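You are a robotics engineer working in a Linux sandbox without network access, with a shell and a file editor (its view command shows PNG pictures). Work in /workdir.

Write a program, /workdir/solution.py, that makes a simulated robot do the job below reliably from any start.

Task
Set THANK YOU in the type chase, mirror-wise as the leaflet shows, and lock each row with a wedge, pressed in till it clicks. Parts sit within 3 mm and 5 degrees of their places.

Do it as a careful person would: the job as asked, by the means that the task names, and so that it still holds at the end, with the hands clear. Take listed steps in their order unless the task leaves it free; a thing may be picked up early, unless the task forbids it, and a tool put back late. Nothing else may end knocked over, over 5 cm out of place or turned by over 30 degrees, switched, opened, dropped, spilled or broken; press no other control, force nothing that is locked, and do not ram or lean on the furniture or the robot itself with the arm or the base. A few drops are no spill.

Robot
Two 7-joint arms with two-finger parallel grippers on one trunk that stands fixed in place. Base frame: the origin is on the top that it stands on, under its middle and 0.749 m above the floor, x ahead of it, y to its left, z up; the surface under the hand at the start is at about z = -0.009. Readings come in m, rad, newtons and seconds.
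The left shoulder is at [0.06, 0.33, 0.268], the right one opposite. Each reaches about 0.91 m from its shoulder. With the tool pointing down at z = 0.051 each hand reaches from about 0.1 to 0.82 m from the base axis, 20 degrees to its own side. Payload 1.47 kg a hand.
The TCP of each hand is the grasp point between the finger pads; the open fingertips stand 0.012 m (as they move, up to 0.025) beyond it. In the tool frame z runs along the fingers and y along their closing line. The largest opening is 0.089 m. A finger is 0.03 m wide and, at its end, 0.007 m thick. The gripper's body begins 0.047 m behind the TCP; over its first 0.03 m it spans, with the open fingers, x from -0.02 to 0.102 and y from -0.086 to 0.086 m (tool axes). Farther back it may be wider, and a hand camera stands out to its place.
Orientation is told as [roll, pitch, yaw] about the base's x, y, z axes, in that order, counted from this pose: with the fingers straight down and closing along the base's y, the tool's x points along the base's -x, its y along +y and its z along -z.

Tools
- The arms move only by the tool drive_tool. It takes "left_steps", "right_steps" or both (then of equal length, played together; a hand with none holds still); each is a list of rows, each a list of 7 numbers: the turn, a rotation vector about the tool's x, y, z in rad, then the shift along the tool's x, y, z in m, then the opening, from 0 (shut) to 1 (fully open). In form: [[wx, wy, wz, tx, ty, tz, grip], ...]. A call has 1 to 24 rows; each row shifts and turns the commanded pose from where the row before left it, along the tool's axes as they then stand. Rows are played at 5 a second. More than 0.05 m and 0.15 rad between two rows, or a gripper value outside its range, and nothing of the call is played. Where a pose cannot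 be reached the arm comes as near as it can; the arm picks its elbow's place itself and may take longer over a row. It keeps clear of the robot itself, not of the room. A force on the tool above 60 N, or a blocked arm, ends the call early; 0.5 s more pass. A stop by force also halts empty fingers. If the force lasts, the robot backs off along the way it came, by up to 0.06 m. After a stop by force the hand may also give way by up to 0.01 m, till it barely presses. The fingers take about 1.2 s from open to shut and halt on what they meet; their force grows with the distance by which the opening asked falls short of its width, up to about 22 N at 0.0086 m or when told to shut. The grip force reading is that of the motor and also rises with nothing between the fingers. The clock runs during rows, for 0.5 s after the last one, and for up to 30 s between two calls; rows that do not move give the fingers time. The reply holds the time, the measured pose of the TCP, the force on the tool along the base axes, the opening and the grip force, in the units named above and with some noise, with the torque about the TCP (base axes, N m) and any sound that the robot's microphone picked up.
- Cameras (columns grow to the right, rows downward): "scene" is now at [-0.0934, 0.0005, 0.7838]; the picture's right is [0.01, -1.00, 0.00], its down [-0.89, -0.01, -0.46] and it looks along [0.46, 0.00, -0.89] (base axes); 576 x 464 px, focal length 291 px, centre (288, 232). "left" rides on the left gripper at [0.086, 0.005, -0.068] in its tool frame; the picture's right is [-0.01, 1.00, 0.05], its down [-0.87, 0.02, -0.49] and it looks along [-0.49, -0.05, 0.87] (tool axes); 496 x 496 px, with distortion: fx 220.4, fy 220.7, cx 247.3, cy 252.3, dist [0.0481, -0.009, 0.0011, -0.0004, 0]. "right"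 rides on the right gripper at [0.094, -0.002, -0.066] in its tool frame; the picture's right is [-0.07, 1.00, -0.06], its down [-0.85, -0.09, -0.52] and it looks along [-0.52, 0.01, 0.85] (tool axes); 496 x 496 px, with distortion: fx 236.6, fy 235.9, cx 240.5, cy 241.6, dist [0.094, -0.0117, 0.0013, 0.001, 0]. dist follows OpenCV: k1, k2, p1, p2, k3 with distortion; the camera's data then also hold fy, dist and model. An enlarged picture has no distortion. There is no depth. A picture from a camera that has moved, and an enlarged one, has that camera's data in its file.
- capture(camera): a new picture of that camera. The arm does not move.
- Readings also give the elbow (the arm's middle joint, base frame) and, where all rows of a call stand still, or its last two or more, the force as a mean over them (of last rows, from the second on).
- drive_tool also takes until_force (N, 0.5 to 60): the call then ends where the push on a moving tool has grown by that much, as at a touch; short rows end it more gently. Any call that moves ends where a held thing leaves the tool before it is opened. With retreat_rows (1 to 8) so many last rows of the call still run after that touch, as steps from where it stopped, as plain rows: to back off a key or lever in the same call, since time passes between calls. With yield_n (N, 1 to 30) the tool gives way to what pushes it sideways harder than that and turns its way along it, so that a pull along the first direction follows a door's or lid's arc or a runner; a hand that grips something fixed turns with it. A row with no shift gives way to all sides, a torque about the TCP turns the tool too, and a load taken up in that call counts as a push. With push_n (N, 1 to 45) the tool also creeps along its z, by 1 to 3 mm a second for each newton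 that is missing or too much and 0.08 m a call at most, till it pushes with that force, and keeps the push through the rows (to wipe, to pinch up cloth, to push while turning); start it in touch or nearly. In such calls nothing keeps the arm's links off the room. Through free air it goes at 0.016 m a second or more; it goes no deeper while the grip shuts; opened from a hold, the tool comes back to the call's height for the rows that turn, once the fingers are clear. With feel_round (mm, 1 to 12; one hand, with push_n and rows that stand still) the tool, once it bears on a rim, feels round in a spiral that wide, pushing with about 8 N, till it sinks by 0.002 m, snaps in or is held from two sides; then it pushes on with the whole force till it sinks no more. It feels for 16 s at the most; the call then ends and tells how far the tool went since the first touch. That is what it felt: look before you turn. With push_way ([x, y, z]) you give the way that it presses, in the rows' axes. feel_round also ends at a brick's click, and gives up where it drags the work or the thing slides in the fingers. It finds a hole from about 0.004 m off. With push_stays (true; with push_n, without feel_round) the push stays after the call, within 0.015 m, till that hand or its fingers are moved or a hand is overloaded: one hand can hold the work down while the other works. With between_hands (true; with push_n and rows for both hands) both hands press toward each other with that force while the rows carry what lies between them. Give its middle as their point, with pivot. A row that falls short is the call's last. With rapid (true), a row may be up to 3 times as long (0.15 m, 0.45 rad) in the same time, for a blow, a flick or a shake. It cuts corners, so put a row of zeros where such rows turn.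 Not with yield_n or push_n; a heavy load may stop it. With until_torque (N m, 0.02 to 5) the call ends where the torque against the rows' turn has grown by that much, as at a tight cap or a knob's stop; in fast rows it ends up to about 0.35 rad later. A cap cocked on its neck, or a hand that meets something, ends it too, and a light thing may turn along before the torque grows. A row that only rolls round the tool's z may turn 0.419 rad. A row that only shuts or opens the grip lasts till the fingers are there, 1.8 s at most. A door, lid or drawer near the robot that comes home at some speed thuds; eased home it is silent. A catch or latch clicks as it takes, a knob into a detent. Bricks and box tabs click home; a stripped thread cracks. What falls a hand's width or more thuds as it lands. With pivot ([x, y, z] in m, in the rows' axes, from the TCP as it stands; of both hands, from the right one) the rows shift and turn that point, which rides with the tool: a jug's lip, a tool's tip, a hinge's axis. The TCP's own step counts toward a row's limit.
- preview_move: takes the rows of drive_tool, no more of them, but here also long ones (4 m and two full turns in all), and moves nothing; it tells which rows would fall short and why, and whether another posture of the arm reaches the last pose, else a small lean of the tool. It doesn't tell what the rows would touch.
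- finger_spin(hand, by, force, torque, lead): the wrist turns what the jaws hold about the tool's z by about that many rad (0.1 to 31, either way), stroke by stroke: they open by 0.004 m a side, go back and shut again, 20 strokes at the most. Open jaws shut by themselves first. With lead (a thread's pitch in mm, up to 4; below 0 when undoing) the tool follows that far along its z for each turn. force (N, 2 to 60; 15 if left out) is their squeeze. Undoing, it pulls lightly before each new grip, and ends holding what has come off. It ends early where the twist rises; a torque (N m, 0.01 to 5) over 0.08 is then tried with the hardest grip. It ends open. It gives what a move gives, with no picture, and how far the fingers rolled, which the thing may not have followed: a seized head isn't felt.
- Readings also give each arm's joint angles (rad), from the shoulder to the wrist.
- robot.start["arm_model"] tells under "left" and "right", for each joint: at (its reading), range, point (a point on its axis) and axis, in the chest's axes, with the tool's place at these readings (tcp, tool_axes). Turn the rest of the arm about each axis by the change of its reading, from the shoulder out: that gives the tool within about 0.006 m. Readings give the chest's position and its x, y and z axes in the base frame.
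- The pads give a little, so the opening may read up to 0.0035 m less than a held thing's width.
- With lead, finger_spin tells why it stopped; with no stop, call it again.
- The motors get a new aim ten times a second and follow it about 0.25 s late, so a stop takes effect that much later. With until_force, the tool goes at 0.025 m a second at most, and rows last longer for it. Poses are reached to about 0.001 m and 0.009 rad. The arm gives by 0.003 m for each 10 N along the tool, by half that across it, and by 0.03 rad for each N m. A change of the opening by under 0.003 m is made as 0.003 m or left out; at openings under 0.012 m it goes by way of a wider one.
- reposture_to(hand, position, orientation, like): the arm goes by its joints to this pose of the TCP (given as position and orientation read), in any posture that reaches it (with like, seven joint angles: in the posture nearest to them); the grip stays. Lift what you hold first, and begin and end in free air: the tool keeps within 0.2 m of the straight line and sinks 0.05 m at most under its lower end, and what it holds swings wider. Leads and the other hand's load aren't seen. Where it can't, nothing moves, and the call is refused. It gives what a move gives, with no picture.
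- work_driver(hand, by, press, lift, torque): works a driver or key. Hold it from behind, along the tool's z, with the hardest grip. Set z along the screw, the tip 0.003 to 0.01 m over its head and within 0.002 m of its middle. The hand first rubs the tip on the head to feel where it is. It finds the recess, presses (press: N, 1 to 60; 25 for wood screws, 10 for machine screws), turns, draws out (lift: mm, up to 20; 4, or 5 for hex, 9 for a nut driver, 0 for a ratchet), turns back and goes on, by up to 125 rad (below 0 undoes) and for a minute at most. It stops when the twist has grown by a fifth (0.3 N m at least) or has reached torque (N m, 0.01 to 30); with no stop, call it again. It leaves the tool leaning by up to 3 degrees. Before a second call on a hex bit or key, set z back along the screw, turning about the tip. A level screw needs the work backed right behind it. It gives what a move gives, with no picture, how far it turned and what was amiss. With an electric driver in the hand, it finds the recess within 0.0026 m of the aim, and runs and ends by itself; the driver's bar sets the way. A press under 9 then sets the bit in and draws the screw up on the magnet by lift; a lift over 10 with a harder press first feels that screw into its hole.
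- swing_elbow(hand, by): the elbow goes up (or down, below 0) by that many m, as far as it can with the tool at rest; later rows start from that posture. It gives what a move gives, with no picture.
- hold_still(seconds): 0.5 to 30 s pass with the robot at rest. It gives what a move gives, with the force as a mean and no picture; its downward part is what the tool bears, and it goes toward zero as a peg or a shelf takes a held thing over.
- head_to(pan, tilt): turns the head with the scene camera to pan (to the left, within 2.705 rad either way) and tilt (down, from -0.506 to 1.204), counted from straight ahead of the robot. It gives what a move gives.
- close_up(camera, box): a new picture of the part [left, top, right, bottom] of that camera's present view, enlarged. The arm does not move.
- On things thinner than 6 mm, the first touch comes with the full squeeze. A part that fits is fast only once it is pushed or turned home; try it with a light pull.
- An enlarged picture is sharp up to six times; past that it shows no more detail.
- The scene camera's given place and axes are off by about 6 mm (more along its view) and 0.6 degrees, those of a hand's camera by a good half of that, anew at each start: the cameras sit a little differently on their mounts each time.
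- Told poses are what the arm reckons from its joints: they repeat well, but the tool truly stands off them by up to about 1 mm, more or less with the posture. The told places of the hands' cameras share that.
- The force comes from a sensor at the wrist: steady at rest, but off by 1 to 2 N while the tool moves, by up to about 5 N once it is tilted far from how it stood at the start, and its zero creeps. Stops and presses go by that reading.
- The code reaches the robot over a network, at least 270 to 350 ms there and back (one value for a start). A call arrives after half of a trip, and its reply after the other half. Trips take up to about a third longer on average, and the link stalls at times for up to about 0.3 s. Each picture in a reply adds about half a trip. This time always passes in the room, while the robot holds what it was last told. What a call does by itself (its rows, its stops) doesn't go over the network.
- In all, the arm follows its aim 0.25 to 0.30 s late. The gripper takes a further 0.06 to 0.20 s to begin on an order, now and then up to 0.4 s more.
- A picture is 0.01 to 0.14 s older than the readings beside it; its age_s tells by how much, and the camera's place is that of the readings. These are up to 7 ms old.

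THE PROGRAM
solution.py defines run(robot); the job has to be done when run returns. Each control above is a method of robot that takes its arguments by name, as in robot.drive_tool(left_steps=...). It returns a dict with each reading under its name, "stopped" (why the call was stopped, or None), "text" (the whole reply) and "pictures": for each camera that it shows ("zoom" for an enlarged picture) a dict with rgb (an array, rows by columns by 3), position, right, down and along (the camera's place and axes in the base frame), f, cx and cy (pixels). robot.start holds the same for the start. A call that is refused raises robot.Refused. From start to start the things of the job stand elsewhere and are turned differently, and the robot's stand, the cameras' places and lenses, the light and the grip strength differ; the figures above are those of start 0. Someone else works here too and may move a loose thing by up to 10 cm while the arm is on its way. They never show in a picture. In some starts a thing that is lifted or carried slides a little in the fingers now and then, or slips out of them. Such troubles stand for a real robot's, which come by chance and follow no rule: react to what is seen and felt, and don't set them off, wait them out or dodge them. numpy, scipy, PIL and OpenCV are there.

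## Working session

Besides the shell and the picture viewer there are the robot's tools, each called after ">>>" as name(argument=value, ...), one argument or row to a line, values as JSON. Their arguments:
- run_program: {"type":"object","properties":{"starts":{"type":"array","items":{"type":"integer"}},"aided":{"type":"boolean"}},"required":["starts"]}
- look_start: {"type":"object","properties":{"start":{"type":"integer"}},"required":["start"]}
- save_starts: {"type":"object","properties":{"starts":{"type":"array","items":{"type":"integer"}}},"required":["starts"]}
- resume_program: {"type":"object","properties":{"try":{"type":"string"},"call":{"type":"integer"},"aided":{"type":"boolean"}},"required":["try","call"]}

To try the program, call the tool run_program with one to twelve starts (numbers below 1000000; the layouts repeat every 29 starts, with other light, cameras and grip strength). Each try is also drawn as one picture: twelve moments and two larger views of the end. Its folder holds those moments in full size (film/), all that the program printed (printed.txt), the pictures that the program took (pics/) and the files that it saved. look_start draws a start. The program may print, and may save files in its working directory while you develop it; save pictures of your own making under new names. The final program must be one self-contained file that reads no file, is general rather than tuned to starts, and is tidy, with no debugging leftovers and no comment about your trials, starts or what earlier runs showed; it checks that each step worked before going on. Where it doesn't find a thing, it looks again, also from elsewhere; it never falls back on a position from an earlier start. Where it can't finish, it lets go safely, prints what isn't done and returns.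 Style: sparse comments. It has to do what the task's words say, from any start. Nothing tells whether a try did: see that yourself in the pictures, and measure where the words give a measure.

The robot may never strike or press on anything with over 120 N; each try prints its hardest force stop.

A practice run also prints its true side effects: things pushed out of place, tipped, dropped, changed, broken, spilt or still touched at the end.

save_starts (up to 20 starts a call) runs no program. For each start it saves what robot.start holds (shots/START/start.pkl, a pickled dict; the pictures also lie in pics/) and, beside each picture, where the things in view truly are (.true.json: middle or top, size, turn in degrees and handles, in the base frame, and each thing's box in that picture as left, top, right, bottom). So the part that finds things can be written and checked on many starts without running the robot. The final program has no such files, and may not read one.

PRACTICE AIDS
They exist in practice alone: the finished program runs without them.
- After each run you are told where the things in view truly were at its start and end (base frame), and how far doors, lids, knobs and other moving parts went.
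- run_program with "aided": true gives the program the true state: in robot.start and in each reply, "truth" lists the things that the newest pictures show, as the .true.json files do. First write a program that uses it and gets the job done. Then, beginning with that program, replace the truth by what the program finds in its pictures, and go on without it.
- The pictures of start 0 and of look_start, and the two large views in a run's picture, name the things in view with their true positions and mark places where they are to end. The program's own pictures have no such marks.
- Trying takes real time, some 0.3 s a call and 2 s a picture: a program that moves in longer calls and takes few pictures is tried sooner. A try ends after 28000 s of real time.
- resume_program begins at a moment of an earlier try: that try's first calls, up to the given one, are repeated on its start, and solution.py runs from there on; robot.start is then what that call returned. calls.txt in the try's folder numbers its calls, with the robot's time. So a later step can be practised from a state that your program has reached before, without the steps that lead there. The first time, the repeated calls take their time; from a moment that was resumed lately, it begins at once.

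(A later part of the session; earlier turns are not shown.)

```bash
cd /workdir && cat src/f_room.py src/g_plan.py
```

```text
# ---------------------------------------------------------------- what is known of the room

BOARD = 0.008  # thickness of the type boards
LEAFLET = np.array([0.42, 0.153, 0.265])  # a card that leans back from the middle of its foot
BASKET = np.array([0.25, 0.33, 0.092])
SHELF = 0.65  # the underside of the wall shelf
POST = rod((0, 0, 0), (-0.05, 0, 0.75), 0.052, 16)
HALF_TURN = Pose(R=rot(EZ * np.pi))


def upper_face(pose):
    axis = np.abs(pose.R[2]).argmax()
    return np.eye(3)[axis] * np.sign(pose.R[2, axis])


def face_up(face):
    return next(R for R in FACES if R[2] @ face > 0.9)


def tilt_of(pose):
    return np.arccos(min(1, np.abs(pose.R[2]).max()))


def upright(pose):
    return upper_face(pose)[2] > 0


def levelled(pose):
    return pose.moved(turn=swing(pose.R @ upper_face(pose), EZ)) if tilt_of(pose) < 0.05 else pose


def corner_gap(a, b):
    return np.where(np.minimum(a, b) > 0, np.hypot(a, b), np.maximum(a, b))


class Part:
    def __init__(self, kind, scale, pose):
        self.kind, self.shape, self.pose = kind, shape_of(kind, scale), pose
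        self.sure = False  # a hand's camera has shown what it is and which way up it lies
        self.lost = False
        self.seat = None  # its pose in the chase once it is set

    @property
    def box(self):
        return Box(self.pose, self.shape.half)

    def extent(self, direction):
        return np.abs(direction) @ self.shape.half


class Place:
    def __init__(self, row, index):
        self.row, self.index, self.kind = row, index, [*ROWS[row], WEDGE][index]
        self.part, self.clicked, self.clicks_before = None, False, 0

    def seat(self, scale):
        """Rows run from the right end of their slot; the wedge goes in at the left end."""
        left, right, middle = SLOTS[self.row]
        before = sum(WIDTH[letter] + 0.2 for letter in ROWS[self.row][:self.index])
        x = left + 0.4 + WIDTH[WEDGE] / 2 if self.kind == WEDGE else right - before - WIDTH[self.kind] / 2
        return Pose(np.array([x, middle, -SLOT_DEPTH]) * scale * MM + shape_of(self.kind, scale).half * EZ)

    def vacate(self):
        self.part.seat = None
        self.part, self.clicked = None, False

    @property
    def done(self):
        return self.part is not None and (self.kind != WEDGE or self.clicked)

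    def __str__(self):
        return f"the {self.kind} of {ROWS[self.row]}"


class Room:
    def __init__(self):
        self.scale, self.table = 1.0, -0.005
        self.chase = self.leaflet = self.basket = self.wall = None
        self.doubt = 0.02
        self.parts, self.flat_spots = [], []

    @property
    def loose(self):
        return [part for part in self.parts if part.seat is None]

    def move_chase(self, pose):
        self.chase = pose
        for part in self.parts:
            if part.seat is not None:
                part.pose = pose * part.seat

    def frame_boxes(self):
        """The bars of the chase round its slots."""
        x, y, half = CHASE[0] / 2, CHASE[1] / 2, SLOT_WIDTH / 2
        (_, _, upper), (_, _, lower) = SLOTS
        bars = [(-x, x, upper + half, y), (-x, x, lower + half, upper - half), (-x, x, -y, lower - half)]
        for left, right, middle in SLOTS:
            bars += [(-x, left, middle - half, middle + half), (right, x, middle - half, middle + half)]
        size = self.scale * MM / 2
        return [Box(self.chase * Pose(np.array([a + b, c + d, -CHASE[2]]) * size),
                    np.array([b - a, d - c, CHASE[2] - 1]) * size) for a, b, c, d in bars]

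    def ledges(self):
        """The free parts of the frame on either side of the short slot."""
        return [self.chase(np.array([x, -38, 0]) * self.scale * MM) for x in (-80, 80)]

    def find_large_things(self, view, wood):
        card = np.array([(-0.5, 1, 1), (-0.5, 0, 0), (0.5, 0, 0), (0.5, 1, 1)]) * LEAFLET
        ahead = Pose((0.48, 0, self.table), rot(-EZ * np.pi / 2))
        self.leaflet = fit_outline(view, wood, itertools.pairwise(card / (1, 3, 3)), ahead, (0.18, 0.36), 0.48)
        if self.leaflet is None:
            return
        wood = np.where(covered(view, self.leaflet(card), 3), 1, wood)
        lines = [((-0.16, 0, z), (0, 0, z)) for z in (0, 0.07)] + [((0, 0, 0), (0, 0.27, 0))]
        corner = fit_outline(view, wood, lines, Pose((0.3, 0.38, self.table), self.leaflet.R), (0.204, 0.24), 0.096)
        self.basket = corner and Box(corner * Pose(BASKET / (-2, 2, 2) + (0, -0.008, 0)), BASKET / 2)
        self.wall = fit_outline(view, wood, [(0.4 * EY, -0.4 * EY)], Pose((0.2, -0.7, self.table), self.leaflet.R),
                                (0, 0.24), 0.096)

    def open_ground(self, top):
        """Where a view shows the work top rather than a wall or one of the large things."""
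        uv = np.dstack(np.indices(top.valid.shape)[::-1])[2::4, 2::4]
        free = np.all([self.wide_gaps(top.ground(uv, self.table + z)) > -self.doubt for z in (0.01, 0.05, 0.09)], 0)
        return top.valid & (cv2.resize(np.uint8(free), top.valid.shape[::-1], interpolation=cv2.INTER_NEAREST) > 0)

    def find_flat_spots(self, top, hidden):
        ground, pixel = top.ground(np.dstack(np.indices(hidden.shape)[::-1]), self.table), top.pixel(EZ * self.table)
        busy = np.linalg.norm(cv2.GaussianBlur(top.edges(1.0), (0, 0), 1.5), axis=-1)
        busy += hidden | ~top.valid | (self.wide_gaps(ground) < 0.05)
        busy = cv2.GaussianBlur(cv2.dilate(busy, disc(0.032 / pixel)), (0, 0), 4)
        handy = (np.abs(ground[..., 0] - 0.32) < 0.2) & (np.abs(ground[..., 1]) < 0.36)
        self.flat_spots = [ground[v, u] for u, v in peaks_of((1 - busy) * handy, 0.04 / pixel, 0.6)[:12]]

    def wide_gaps(self, points):
        """Clearance from the walls, the shelf and the large things, whose places are known only roughly."""
        gaps = [max([0.55] + [part.pose.p[1] + 0.13 for part in self.parts]) - points[..., 1]]
        if self.leaflet is not None:
            (x, y, z), (w, d, h) = np.moveaxis(self.leaflet.local(points), -1, 0), LEAFLET
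            gaps += [corner_gap(np.maximum((z * d - y * h) / np.hypot(d, h), z - h), np.abs(x) - w / 2),
                     0.2 - y, corner_gap(-0.14 - y, SHELF + self.doubt - points[..., 2])]
        if self.basket is not None:
            gaps.append(self.basket.distance(points))
        if self.wall is not None:
            gaps.append(-self.wall.local(points)[..., 0] - 0.01)
        return np.min(gaps, axis=0) - self.doubt

    def wide_gap(self, balls):
        return (self.wide_gaps(balls[:, :3]) - balls[:, 3]).min()

    def part_gap(self, balls, skip=()):
        return min([(part.box.distance(balls[:, :3]) - balls[:, 3]).min() for part in self.parts if part not in skip],
                   default=1.0)

    def chase_gap(self, balls):
        if self.chase is None:
            return 1.0
        return (chase_box(self.chase, self.scale).distance(balls[:, :3]) - balls[:, 3]).min()

    def floor_gap(self, balls):
        return min(self.chase_gap(balls), (balls[:, 2] - balls[:, 3]).min() - self.table - BOARD)


# ---------------------------------------------------------------- planning

HOVER = 0.06
OWN_GAP = 0.014  # the robot refuses to come closer to itself
EXTRA_MOVE = 3.0  # the cost of putting a part down and taking it anew

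Reach = collections.namedtuple("Reach", "cost hover q")
Pick = collections.namedtuple("Pick", "cost arm grasp opening reach")
Move = collections.namedtuple("Move", "cost part pick rest reach place")


def tight(clearance, wanted):
    return 3 * max(0, 1 - clearance / wanted) ** 2


def cheapest(options, enough=0.0):
    best = None
    for option in filter(None, options):
        if best is None or option.cost < best.cost:
            best = option
        if best.cost <= enough:
            break
    return best


def grasp_at(part, tip, back, closing):
    """The tool's pose in the part's axes, with the middle of the fingertips at tip."""
    R = np.column_stack([np.cross(closing, -back), closing, -back])
    return Pose(tip + back * fingertip(2 * part.extent(closing)), R)


def setting_grasps(part):
    """By the ends, high enough to clear the frame, with no finger beside the neighbour."""
    tip = np.array([min(0, part.extent(EX) - FINGER - MM), 0,
                    (SLOT_DEPTH * part.shape.scale + 2.3) * MM - part.extent(EZ)])
    return [grasp_at(part, tip, EZ, closing) for closing in (EY, -EY)]


def turning_grasps(part, up):
    """Leaning so that the fingers clear both the face it lies on and the one it is to stand on."""
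    clear = (1.5 if part.kind == WEDGE else 2.2) * MM
    for new_up, (lean, cost), side in itertools.product((EX, -EX) if up[2] else (EZ,),
                                                        ((1.05, 0), (0.93, 0.6), (0.8, 1.5), (0.6, 2.0)), (1, -1)):
        tip = sum(a * (clear + FINGER * k - part.extent(a)) for a, k in ((up, np.sin(lean)), (new_up, np.cos(lean))))
        yield cost, grasp_at(part, tip, up * np.cos(lean) + new_up * np.sin(lean), side * np.cross(up, new_up)), new_up


def carrying_grasps(part, up):
    """Upright or leaning, over the middle or, to keep off something close by, over one end."""
    pad = np.array(lattice(np.arange(-15, 16, 2), [0], np.arange(-15, 0, 2), 0))[:, :3] * MM
    for along, lean, aside, depth in itertools.product([s * np.roll(up, k) for k in (1, 2) for s in (1, -1)],
                                                       (0, 0.26, 0.52, 0.79), (0, 0.008, 0.016, 0.022), (0.016, 0.01)):
        low = max(2.5 * MM - part.extent(up), part.extent(up) - depth - 0.01 * lean)
        corner = up * low + along * (FINGER * (1 - lean / 0.79) + aside)
        back = up * np.cos(lean) + along * np.sin(lean)
        tip = corner + FINGER * (up * np.sin(lean) - along * np.cos(lean))
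        for side in (1, -1):
            grasp = grasp_at(part, tip, back, side * np.cross(up, along))
            if (np.abs(tip + pad @ grasp.R.T) < part.shape.half - 1.5 * MM * np.abs(up)).all(1).mean() > 0.13:
                yield lean + 50 * (aside + 0.016 - depth), grasp, up


def finger_overlap(part, grasp):
    """How far the part reaches in between the fingers."""
    return fingertip(2 * part.extent(grasp.R[:, 1])) - Box(grasp.inv(), part.shape.half).corners()[:, 2].min()


def way_out(tool, pose):
    """The direction in which the tool leaves a part, scaled to a unit rise."""
    way = pose.R @ upper_face(pose) - tool.R[:, 2]
    return way / max(way[2], 0.5)


class Planner:
    def __init__(self, arms, room):
        self.arms, self.room = arms, room
        self.failures = []
        self.parking = {}
        for name, arm in arms.items():
            pose = Pose((0.32, 0.38 * SIDE[name], 0.25), rot(EZ * np.pi) @ DOWN)
            self.parking[name] = Reach(0, pose, next(arm.postures(pose))[1])

    def arm_gaps(self, arm, q, opening, other_q=None):
        """The arm's clearance from the robot itself and from the room."""
        other = self.arms[OTHER[arm.name]]
        fixed = np.vstack([POST, *other.balls(self.parking[other.name].q if other_q is None else other_q, OPEN)])
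        upper, forearm, hand = arm.balls(q, opening)
        moving = np.vstack([forearm, hand])
        return min(gap(hand, upper), gap(moving, fixed)), self.room.wide_gap(moving)

    def posture(self, arm, tool, hover, opening):
        best = None
        for awkward, q in arm.postures(tool):
            if best is not None and best.cost <= awkward:
                break
            above = arm.solve(hover, q)
            if above is None:
                continue
            own, wide = np.min([self.arm_gaps(arm, angles, opening) for angles in (q, above)], axis=0)
            if own > OWN_GAP and wide > 0:
                spare = np.minimum(q - arm.limits[:, 0], arm.limits[:, 1] - q).min()
                cost = awkward + tight(own - OWN_GAP, 0.015) / 2 + tight(wide, 0.02) + tight(spare, 0.25)
                best = cheapest([best, Reach(cost, hover, above)])
                if best.cost < 0.5:
                    break
        if best is None:
            return None
        failed = sum(who is arm and alike(pose, hover, 0.012, 0.15) for who, pose in self.failures)
        return best._replace(cost=best.cost + 1.5 * failed)

    def reach(self, arm, part, pose, grasp, opening, in_row=False):
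        """What it costs to bring the open fingers round a part that lies at a pose."""
        tool, room = pose * grasp, self.room
        way = way_out(tool, pose)
        fingers, hand = placed(tool, finger_balls(round(opening, 3))), placed(tool, arm.hand_balls(opening))
        if room.floor_gap(hand) < 2 * MM or fingers[:, 2].min() < pose.p[2] - part.extent(pose.R[2]) + MM:
            return None
        swept = np.vstack([balls + np.r_[way * rise, 0] for balls in (fingers, hand) for rise in (0, 0.012)]
                          + [placed(tool, finger_balls(round(2 * part.extent(grasp.R[:, 1]), 3)))])
        skip = [p for p in room.parts if p is part or in_row and p.seat is not None]
        near = min(room.part_gap(swept, skip), 3 * room.chase_gap(swept), room.floor_gap(hand))
        if near < 0.5 * MM or room.wide_gap(swept) < 0:
            return None
        reach = self.posture(arm, tool, tool.moved(way * HOVER), opening)
        return reach and reach._replace(cost=reach.cost + tight(near, 4 * MM))

    def pick(self, arm, part, pose, grasp, cost=0.0, in_row=False):
        for play, extra in ((0.011, 0), (0.006, 0.8)):
            opening = 2 * part.extent(grasp.R[:, 1]) + play
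            if reach := self.reach(arm, part, pose, grasp, opening, in_row):
                travel = 0.04 * np.abs(reach.q - arm.q).max() + 0.5 * np.linalg.norm(pose.p - arm.points[0])
                return Pick(cost + extra + reach.cost + travel, arm, grasp, opening, reach)
        return None

    def settings(self, part, place):
        """The ways to hold a part at its place, as (arm, grasp, its pose there, reach)."""
        seat = self.room.chase * place.seat(self.room.scale)
        return [(arm, turn * grasp, seat * turn, reach)
                for arm in self.arms.values() for grasp in setting_grasps(part)
                if (reach := self.reach(arm, part, seat, grasp, 2 * part.extent(EY) + 0.006, in_row=True))
                for turn in (Pose(), HALF_TURN)[:1 + (part.kind in EITHER_WAY)]]

    def direct(self, part, pose, place, settings):
        return cheapest(Move(pick.cost + reach.cost + 0.06 * np.abs(reach.q - pick.reach.q).max(),
                             part, pick, rest, reach, place)
                        for arm, grasp, rest, reach in settings
                        if (pick := self.pick(arm, part, pose, grasp, in_row=alike(pose, rest, 0.012, 0.3))))

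    def picks(self, part, pose, grasps):
        """Each arm's best few picks, each with the face that is to be up afterwards."""
        found, grasps = [], sorted(grasps(part, upper_face(pose)), key=lambda g: g[0])
        for arm in self.arms.values():
            own = []
            for cost, grasp, up in grasps:
                if len(own) == 4 and own[-1][0].cost < cost + 0.5:
                    break
                if pick := self.pick(arm, part, pose, grasp, cost):
                    own = sorted(own + [(pick, up)], key=lambda p: p[0].cost)[:4]
            found += own
        return sorted(found, key=lambda p: p[0].cost)

    def spots(self, part, away):
        spots = [(0.0, p) for p in self.room.ledges()] + [(0.8, p + EZ * BOARD / 2) for p in self.room.flat_spots]
        for cost, point in spots:
            if away and np.linalg.norm(point - part.pose.p) < 0.06:
                continue
            free = self.room.part_gap(np.r_[point + EZ * 0.008, np.linalg.norm(part.shape.half)][None], [part])
            if free > MM:
                yield (2 - cost if away else cost) + tight(free, 0.006) / 3, point

    def put_downs(self, part, picks, onward, away=False):
        for spot_cost, point in sorted(self.spots(part, away), key=lambda s: s[0]):
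            moves = []
            for yaw, (pick, up) in itertools.product(ANGLES[::6], picks):
                rest = Pose(point + EZ * part.extent(up), rot(EZ * (yaw + self.room.chase.yaw)) @ face_up(up))
                if reach := self.reach(pick.arm, part, rest, pick.grasp, pick.opening):
                    cost = pick.cost + reach.cost + spot_cost + 0.06 * np.abs(reach.q - pick.reach.q).max()
                    moves.append(Move(cost, part, pick, rest, reach, None))
            best = None
            for move in sorted(moves, key=lambda m: m.cost):
                if best is not None and best.cost < move.cost + 0.6:
                    break
                if (further := onward(move.rest)) is not None:
                    best = cheapest([best, move._replace(cost=move.cost + further)])
            yield best

    def transfer(self, part, grasps, onward, away=False):
        picks = self.picks(part, part.pose, grasps)
        return cheapest(self.put_downs(part, picks, onward, away), picks[0][0].cost + 1.6) if picks else None

    def next_move(self, part, place):
        """Sets the part, or turns it up, or carries it to where that can be done, or clears a neighbour away."""
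        seat = self.room.chase * place.seat(self.room.scale)
        needed = np.column_stack([Box(seat, part.shape.half * (0.6, 0.6, 1)).corners(), np.full(8, 0.014)])
        settings = self.settings(part, place)
        skip = [p for p in self.room.parts if p is part or p.seat is not None]
        if not settings or self.room.part_gap(needed, skip) < 0:
            return self.clearing(seat.p, part)

        def onward(pose):
            if upright(pose):
                best = self.direct(part, pose, place, settings)
            else:
                best = cheapest(pick for pick, _ in self.picks(part, pose, turning_grasps))
            return best and best.cost

        move = None
        if upright(part.pose):
            move = self.direct(part, part.pose, place, settings)
        elif tilt_of(part.pose) < 0.05:
            move = self.transfer(part, turning_grasps, onward)
        if move is None or move.cost > EXTRA_MOVE:
            carry = self.transfer(part, carrying_grasps, onward)
            move = cheapest([move, carry and carry._replace(cost=carry.cost + EXTRA_MOVE - 1)])
        return move or self.clearing(part.pose.p, part)

    def clearing(self, point, spared):
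        for part in sorted(self.room.loose, key=lambda p: np.linalg.norm(p.pose.p - point)):
            if part is not spared and np.linalg.norm(part.pose.p - point) < 0.08:
                if move := self.transfer(part, carrying_grasps, lambda pose: 0.0, away=True):
                    return move
        raise Trouble(f"no way was found to bring the {spared.kind} to its place")

    def viewpoint(self, arms, point, distance, eyes=()):
        """An arm and a reach that put its camera on a point, from another side than the given eyes."""
        options = []
        for arm, yaw, lean, farther in itertools.product(arms, ANGLES[::4], (0, 0.3, -0.3), (0, 0.05)):
            R = rot(EZ * yaw) @ DOWN @ rot(-EY * lean)
            camera = Pose(R=R) * arm.mount
            tool = Pose(point - camera((0, 0, distance + farther)), R)
            side = unit(-camera.R[:2, 2])
            repeat = sum(max(0, 0.4 + side @ unit((eye - point)[:2])) ** 2 for eye in eyes)
            travel = 0.05 * (3 - np.trace(arm.pose.R.T @ R)) + 0.3 * arm.parked
            travel += 2 * np.linalg.norm(point - arm.points[0])
            options.append((repeat + travel + abs(lean) + 10 * farther, arm, tool))
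        best, owner = None, None
        for cost, arm, tool in sorted(options, key=lambda o: o[0]):
            if best is not None and best.cost < cost + 0.1:
                break
            reach = self.posture(arm, tool, tool, arm.width)
            if reach and (best is None or reach.cost + cost < best.cost):
                best, owner = reach._replace(cost=reach.cost + cost), arm
        if best is None:
            raise Unreachable("no hand can look there")
        return owner, best

    def path_gap(self, arm, q):
        """The least clearance in a posture, as a share of what is wanted on the way."""
        tool, room = arm.forward(q)[0], self.room
        own, wide = self.arm_gaps(arm, q, arm.width, self.arms[OTHER[arm.name]].q)
        low = placed(tool, np.vstack([finger_balls(round(arm.width, 3))[::4], arm.hand_balls(arm.width)]))
        if arm.part is not None:
            load = np.column_stack([Box(tool * arm.grasp.inv(), arm.part.shape.half).corners(), np.zeros(8)])
            low, wide = np.vstack([low, load]), min(wide, room.wide_gap(load))
        return min((own - OWN_GAP + 0.004) / 0.012, wide / 0.02,
                   min(room.part_gap(low, [arm.part]), room.floor_gap(low)) / 0.012)

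    def route(self, arm, reach):
        """Stations through which the arm gets to a reach by its joints without meeting anything."""
        def lifted(pose, q, rise):
            return arm.solve(pose.moved(EZ * rise), q)

        def tucked(q):
            return np.array([q[0] + q[2], -0.6, 0, 2.65, 0, 1.09, q[6]])

        @functools.cache
        def leg(a, b):
            count = int(np.abs(np.subtract(a, b) * (1, 1, 1, 1, 0.7, 0.7, 0.3)).max() / 0.05) + 3
            return min(self.path_gap(arm, q) for q in np.linspace(a, b, count)[1:-1])

        routes = [[]]
        for rise in (0.04, 0.11):
            first, last = lifted(arm.pose, arm.q, rise), lifted(reach.hover, reach.q, rise)
            routes += [[last], [first], [first, last]]
        halfway = (arm.q + reach.q) / 2
        between = Pose((arm.pose.p + reach.hover.p) / 2, arm.forward(halfway)[0].R)
        routes += [[lifted(between.moved(EX * x), halfway, 0.03)] for x in (0, 0.08, -0.08, 0.16, -0.16)]
        routes.append([lifted(arm.pose, arm.q, 0.23 - arm.pose.p[2])])
        middle = tucked(halfway)
        routes += [[middle], [first, middle, last], [tucked(arm.q), tucked(reach.q)],
                   [first, tucked(arm.q), tucked(reach.q), last]]
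        wanted = min(1, 0.9 * self.path_gap(arm, arm.q), 0.9 * self.path_gap(arm, reach.q)) - 0.05
        best, least = None, min(0, wanted - 0.2)
        for stations in routes:
            if all(q is not None for q in stations):
                clear = min(leg(tuple(a), tuple(b)) for a, b in itertools.pairwise([arm.q, *stations, reach.q]))
                if clear > least:
                    best, least = stations, clear
                if best is not None and least >= wanted:
                    break
        if best is None:
            raise Trouble(f"no free way was found for the {arm.name} arm")
        return [Reach(0, arm.forward(q)[0], q) for q in best] + [reach]
```

```bash
cd /workdir && cat src/h_scout.py
```

```text
# ---------------------------------------------------------------- looking about

BEHIND_ARMS = [(0.19, -0.34), (0.19, 0.34)]  # where the head camera does not see the top
ALL_OVER = BEHIND_ARMS + [(x, y) for x in (0.2, 0.4) for y in (-0.11, 0.11)] + [(0.42, -0.36), (0.4, 0.3)]
HALF_TURNS = [Pose(R=rot(axis * np.pi)) for axis in (EX, EY, EZ)]


def evidence(shape, pose, views, covers):
    """A score that favours the guess that explains more edges, and the support. Views may be a little off."""
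    fits = [refine(shape, pose, [view], 1.8 * MM, NUDGED, covers) for view in views]
    score = sum(len(view.trace(shape, fit, covers)[0]) * (support - 0.5) for view, (fit, support) in zip(views, fits))
    return score, np.mean([support for _, support in fits])


def robot_white(view):
    return colour_at(view, [(0.06, 0.33 * side, z) for side in (1, -1) for z in np.linspace(0.15, 0.3, 12)])


def hand_eye(views, fits, scale, height, free_scale):
    """The camera's error on its mount and the size of the chase that bring all sightings of it to agree."""
    def misfit(x):
        error, chase = Pose(x[:3], rot(x[3:6])), Pose((*x[6:8], height), rot(EZ * x[8]))
        out = [x[:3] / 0.004, x[3:6] / 0.008, [x[9] / (0.03 if free_scale else 1e-5)]]
        for view, fit in zip(views, fits):
            seen = view.pose.inv() * fit
            seen = view.pose * error * Pose(seen.p * (1 + x[9]), seen.R)
            out += [(seen.p - chase.p) / (0.4 * MM), rotvec(seen.R @ chase.R.T) / 0.003]
        return np.concatenate(out)

    x = least_squares(misfit, np.r_[np.zeros(6), fits[-1].p[:2], fits[-1].yaw, 0], loss="soft_l1", x_scale=0.01).x
    note("hand_eye", x[:6] * 1e3, scale * (1 + x[9]) * 204, x[6:8] * 1e3, height * 1e3, "\n", misfit(x)[7:].reshape(-1, 6))  #D
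    if np.abs(misfit(x)[7:]).max() > 7:
        raise Trouble("the sightings of the chase do not agree")
    return Pose(x[:3], rot(x[3:6])), Pose((*x[6:8], height), rot(EZ * x[8])), scale * (1 + x[9])


class Scout(Body):
    """Moves the arms about and keeps what is known of the room up to date."""

    def __init__(self, robot):
        super().__init__(robot)
        self.room = Room()
        self.planner = Planner(self.arms, self.room)
        self.scene_error = Pose()
        self.suspects, self.dismissed = [], []
        self.attempt = None
        self.chase_lost = False
        self.map_room([view_of(robot.start["pictures"]["scene"], Pose())])

    def travel(self, arm, reach):
        self.attempt = (arm, reach.hover)
        if not alike(arm.pose, reach.hover, 0.002, 0.02):
            for station in self.planner.route(arm, reach):
                self.swing_to(arm, station.hover, station.q)
                if np.abs(arm.q - station.q).max() > 0.2: note("posture differs", station.q, arm.q)  #D

    def park(self, *arms):
        for arm in sorted(arms, key=lambda a: SIDE[a.name] * a.pose.p[1]):
            if not arm.parked:
                self.travel(arm, self.planner.parking[arm.name])
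                arm.parked = True

    def go(self, arm, reach):
        self.park(self.arms[OTHER[arm.name]])
        self.travel(arm, reach)

    def visit(self, point, distance, radius, views=(), arms=None):
        """Takes a hand's camera to a point and gives that arm and its view."""
        for _ in range(4):
            arm, reach = self.planner.viewpoint(arms or self.arms.values(), point, distance, [v.pose.p for v in views])
            try:
                self.go(arm, reach)
                return arm, self.look(arm, point, radius)
            except Trouble:
                self.planner.failures += [self.attempt] * 3
        raise Unreachable("no hand could get there to look")

    def scene_views(self):
        self.park(*self.arms.values())
        self.call("head_to", pan=0.0, tilt=1.05)
        lens = self.call("capture", camera="scene")["pictures"]["scene"]
        views = [view_of(lens, Pose())]
        for xs, ys in itertools.product(((0.04, 0.3), (0.29, 0.6)), ((-0.5, -0.19), (-0.2, 0.12), (0.11, 0.42))):
            corners = np.array([(x, y, 0) for x in xs for y in ys])
            views.append(self.close_up("scene", lens, camera_pose(lens), corners, Pose()))
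        for view in views:
            view.pose = self.scene_error * view.pose
        return views

    def behind_robot(self, view, margin):
        hidden = np.zeros(view.valid.shape, np.uint8)
        for ball in np.vstack([POST] + [b for arm in self.arms.values() for b in arm.balls(arm.q, arm.width)]):
            if view.pose.local(ball[:3])[2] > 0.22:
                centre = view.project(ball[:3]).astype(int).tolist()
                cv2.circle(hidden, centre, int((ball[3] + margin) / view.pixel(ball[:3])), 1, -1)
        return hidden > 0

    def map_room(self, views):
        wide, top = views[0], overhead(views, MAP_LOW, MAP_HIGH, self.room.table, 0.0015)
        self.room.find_large_things(wide, woodiness(wide, robot_white(wide), self.behind_robot(wide, 0.02)))
        self.room.find_flat_spots(top, self.behind_robot(top, 0.03))
        return top

    def align_scene(self, views, guess):
        """Corrects the head camera by where a hand has seen the chase."""
        room = self.room
        pose = guess
        for reach in (6 * MM, 2 * MM):
            pose, _ = refine(shape_of("chase", room.scale), pose, views[1:], reach, FLAT)
        if not alike(pose, room.chase, 0.05, 0.05):
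            raise Trouble("the chase has been moved")
        error = room.chase * pose.inv()
        self.scene_error = error * self.scene_error
        for view in views:
            view.pose = error * view.pose
        room.table = room.chase.p[2] - CHASE[2] * room.scale * MM
        self.map_room(views)
        return room.chase

    def prepare(self):
        room = self.room
        self.scene_error, room.parts = Pose(), []
        views = self.scene_views()
        seen, scale, support = find_chase(self.map_room(views), robot_white(views[0]), 0.011, (0.93, 1, 1.07))
        note("chase", _ps(seen), scale * 204, support)  #D
        if support < 0.5:
            raise Trouble("the chase was not found")
        room.chase, room.scale = seen, scale
        arms = sorted(self.arms.values(), key=lambda a: np.linalg.norm(a.points[0] - seen.p))
        self.fit_chase(self.visit(seen.p, 0.32, 0.16, arms=arms[:1])[1])
        seen = self.align_scene(views, seen)
        for arm in arms:
            self.calibrate(arm, free_scale=arm is arms[0])
        self.align_scene(views, seen)
        room.doubt = 0.006
        self.spot(views, WORK_LOW, WORK_HIGH, robot_white(views[0]))

    def calibrate(self, arm, free_scale):
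        """Looks at the chase from all round and feels its height, to learn how the camera really sits."""
        room, views, fits = self.room, [], []
        arm.mount_error = Pose()
        for distance, offset in ((0.27, (0.06, 0)), (0.18, (-0.04, 0)), (0.25, (-0.05, 0.04)), (0.18, (0.04, 0)),
                                 (0.2, (0, -0.04))):
            self.visit(room.chase((*offset, 0)), distance, None, views, [arm])
            views.append(self.look(arm, room.chase.p, 0.135))
            self.fit_chase(views[-1])
            fits.append(refine(shape_of("chase", room.scale), room.chase, views[-1:], 2 * MM)[0])
        floors = [(x, middle, -SLOT_DEPTH) for _, _, middle in SLOTS for x in range(-40, 41, 8)]
        arm.white = colour_at(views[-1], room.chase(np.array(floors) * MM))
        arm.mount_error, room.chase, room.scale = hand_eye(views, fits, room.scale, self.feel_chase(arm), free_scale)

    def feel_chase(self, arm):
        room, opening = self.room, 0.025
        tools = [Pose(point + EZ * fingertip(opening), rot(EZ * yaw) @ DOWN)
                 for point in room.ledges() for yaw in ANGLES[::6]]
        reach = cheapest(reach._replace(cost=reach.cost + 0.2 * np.abs(reach.q - arm.q).max()) for tool in tools
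                         if (reach := self.planner.posture(arm, tool, tool.moved(EZ * 0.04), opening)))
        if reach is None:
            return room.chase.p[2]
        self.grip(arm, opening)
        self.go(arm, reach)
        touched = self.touch(arm, reach.hover.moved(-EZ * 0.053), 3.0)
        height = arm.pose.p[2] - fingertip(opening)
        note("felt", height * 1e3, "seen", room.chase.p[2] * 1e3)  #D
        self.drive(arm, reach.hover)
        self.grip(arm, 0.07)
        if not touched or abs(height - room.chase.p[2]) > 0.012:
            raise Trouble("the chase was not felt where it was seen")
        return height

    def fit_chase(self, view):
        room = self.room
        shape, covers = shape_of("chase", room.scale), [part.box for part in room.parts]
        pose, support = refine(shape, room.chase, [view], 3 * MM, FLAT, covers)
        if support < 0.75:
            top = overhead([view], room.chase.p[:2] - 0.17, room.chase.p[:2] + 0.17, room.chase.p[2], 0.0012)
            poses = [room.chase.moved(EZ * z, EZ * a) for z in (-0.008, 0, 0.008) for a in (-0.06, -0.03, 0, 0.03, 0.06)]
            guesses = [refine(shape, g, [view], 7 * MM, FLAT, covers)[0] for g in sweep(shape, top, poses, 0.036, 0.004)]
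            pose, support = best_fit(shape, guesses + [pose], [view], freedom=FLAT, covers=covers)
        note("chase", _ps(pose), support)  #D
        self.chase_lost = support < 0.6
        if self.chase_lost:
            raise Trouble("the chase is not where it was")
        room.move_chase(pose)

    def missing(self):
        wanted = collections.Counter([*"".join(ROWS), *[WEDGE] * len(ROWS)])
        return list(wanted - collections.Counter(part.kind for part in self.room.parts))

    def covers(self, part=None):
        return [p.box for p in self.room.parts if p is not part] + self.room.frame_boxes()

    def refit(self, part, view):
        """Finds a part again near where it was. Tells whether it is there."""
        covers = [box for box in self.covers(part) if box.distance(part.pose.p) < 0.04]
        pose, support = refine(part.shape, part.pose, [view], covers=covers)
        if support < 0.75 or not part.sure:
            turned = [part.pose.moved(turn=EZ * a) for a in (-0.2, -0.1, 0, 0.1, 0.2)]
            guesses = sweep(part.shape, view, turned, 0.014, 0.002, covers)
            guesses = [refine(part.shape, g, [view], 3.5 * MM, covers=covers)[0] for g in guesses]
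            pose, support = best_fit(part.shape, guesses + [pose], [view], reach=2 * MM, covers=covers)
        note("  refit", part.kind, _ps(pose), support, "moved", (pose.p - part.pose.p) * 1e3)  #D
        if support < 0.6:
            return False
        part.pose = levelled(pose)
        part.sure |= part.kind != WEDGE and upright(pose)
        return True

    def check_round(self, part, view):
        """Brings a part and the loose ones round it up to date."""
        part.lost = not self.refit(part, view)
        if part.lost:
            raise Trouble(f"the {part.kind} is not where it was")
        for other in self.room.loose:
            if other is not part and view.shows(view.project(other.box.corners())).mean() > 0.7:
                self.refit(other, view)

    def spot(self, views, low, high, white):
        """Adds the letters that the views of one standpoint show, and notes lumps that may be other parts."""
        room, z = self.room, self.room.table + BOARD / 2
        top = overhead(views, low, high, z + 0.02, 0.0007)
        allowed = room.open_ground(top)
        found = find_letters(top, allowed, z + 0.026, room.scale, views if len(views) == 1 else None)
        for letter, pose in {letter: pose for _, letter, pose in sorted(found, key=lambda f: f[0])}.items():
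            known = next((part for part in room.parts if part.kind == letter), None)
            note("  letter", letter, _ps(pose))  #D
            if known is None:
                room.parts.append(Part(letter, room.scale, levelled(pose)))
            elif known.seat is None and np.linalg.norm((known.pose.p - pose.p)[:2]) > 0.015:
                known.pose, known.sure = levelled(pose), False
        for part in room.parts:
            allowed &= ~covered(top, part.box.corners(), 4)
        on_chase = covered(top, chase_box(room.chase, room.scale).corners(), 4)
        points = [(point, 0) for point in lumps(top, allowed & ~on_chase, z + 0.009)[:14]]
        points += [(point, 0.1) for point in lumps(top, allowed & on_chase, z + 0.016)[:6]]
        for kind, (point, doubt) in itertools.product(self.missing()[-3:], points):
            pose, support = resting_fit(shape_of(kind, room.scale), top, point, FACES[1::2], [top],
                                        freedom=FREE * (1, 1, 0.05, 1, 1, 1))
            if support > 0.4:
                red, yellow = tint(top, pose, white)
                brass = yellow > 0.4 and yellow - red > 0.26
                score = support + (0.12 if kind == WEDGE else -0.1) * brass - 0.15 * (yellow < 0.25) - doubt
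                self.suspects.append((score, kind, pose))

    def follow_up(self, least):
        for score, kind, pose in sorted(self.suspects, key=lambda s: -s[0]):
            seen = self.dismissed + [part.pose.p for part in self.room.parts]
            if score > least and kind in self.missing() and all(np.hypot(*(p - pose.p)[:2]) > 0.022 for p in seen):
                note("  lump", kind, _ps(pose), score)  #D
                self.dismissed.append(pose.p)
                with contextlib.suppress(Unreachable):
                    self.examine(pose)

    def examine(self, guess):
        """Looks at a thing from three sides to tell whether it is a missing part, and which way up."""
        room, views, guesses = self.room, [], []
        covers = [box for box in self.covers() if box.distance(guess.p) < 0.05]
        shapes = [shape_of(kind, room.scale) for kind in self.missing()]

        def plausible(shape, pose):
            bottom = pose.p[2] - np.abs(pose.R[2]) @ shape.half - room.table
            return (np.linalg.norm((pose.p - guess.p)[:2]) < 0.03 and -0.004 < bottom < 0.036
                    and room.part_gap(np.r_[pose.p, 0.004][None]) > 0)

        for _ in range(3):
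            arm, view = self.visit(guess.p, 0.17, 0.05, views)
            views.append(view)
            top = overhead([view], guess.p[:2] - 0.05, guess.p[:2] + 0.05, guess.p[2], 0.0004)
            fits = [(shape, *resting_fit(shape, top, guess.p, [face], [view], covers))
                    for shape in shapes for face in FACES + [guess.R]]
            fits += [(shape_of(letter, room.scale), pose, support) for support, letter, pose
                     in find_letters(top, top.valid, guess.p[2] + 0.005, room.scale, [view]) if letter in self.missing()]
            fits = [(shape, pose) for shape, pose, support in fits
                    if support > 0.5 and plausible(shape, pose) and tint(view, pose, arm.white)[1] > 0.1]
            guesses += sorted(fits, key=lambda fit: evidence(*fit, [view], covers))[-3:]
            if not guesses:
                return

        def best_of(options):
            for reach in (4 * MM, 2 * MM):
                options = [(s, refine(s, pose, views, reach, covers=covers)[0]) for s, pose in options]
            note("   options", [(s.kind, *np.round(evidence(s, p, views, covers), 2).tolist()) for s, p in options])  #D
            return max(((evidence(*fit, views, covers), *fit) for fit in options), key=lambda rated: rated[0])

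        pose = best_of(guesses)[2]
        (_, support), shape, pose = best_of([(s, pose * turn) for s in shapes for turn in [Pose(), *HALF_TURNS]])
        note("  examined", shape.kind, _ps(pose), upper_face(pose), support, tint(view, pose, arm.white))  #D
        if support > 0.68 and plausible(shape, pose):
            room.parts.append(Part(shape.kind, room.scale, levelled(pose)))
            room.parts[-1].sure = True

    def survey(self):
        room, views = self.room, self.scene_views()
        top, white = self.map_room(views), robot_white(views[0])
        _, support = refine(shape_of("chase", room.scale), room.chase, [top], 4 * MM, SLIDING,
                            [part.box for part in room.parts])
        if support < 0.6 or self.chase_lost:
            pose, _, support = find_chase(top, white, room.chase.p[2], [room.scale])
            note("chase anew", _ps(pose), support)  #D
            if support < 0.35:
                raise Trouble("the chase was not found")
            room.move_chase(pose)
        self.chase_lost, self.suspects, self.dismissed = False, [], []
        self.spot(views, WORK_LOW, WORK_HIGH, white)

    def scan(self, point, views=()):
        point = np.r_[point[:2], self.room.table + BOARD]
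        arm, view = self.visit(point, 0.3, 0.15, views)
        self.spot([view], point[:2] - 0.14, point[:2] + 0.14, arm.white)
        return view

    def search(self, points, kinds, least):
        """Looks round each point from two sides till no part of these kinds is missing."""
        self.follow_up(0.8)
        for point in points:
            views = []
            with contextlib.suppress(Unreachable):
                while len(views) < 2 and set(kinds) & set(self.missing()):
                    views.append(self.scan(point, views))
                    self.follow_up(0.8)
        if set(kinds) & set(self.missing()):
            self.follow_up(least)
```

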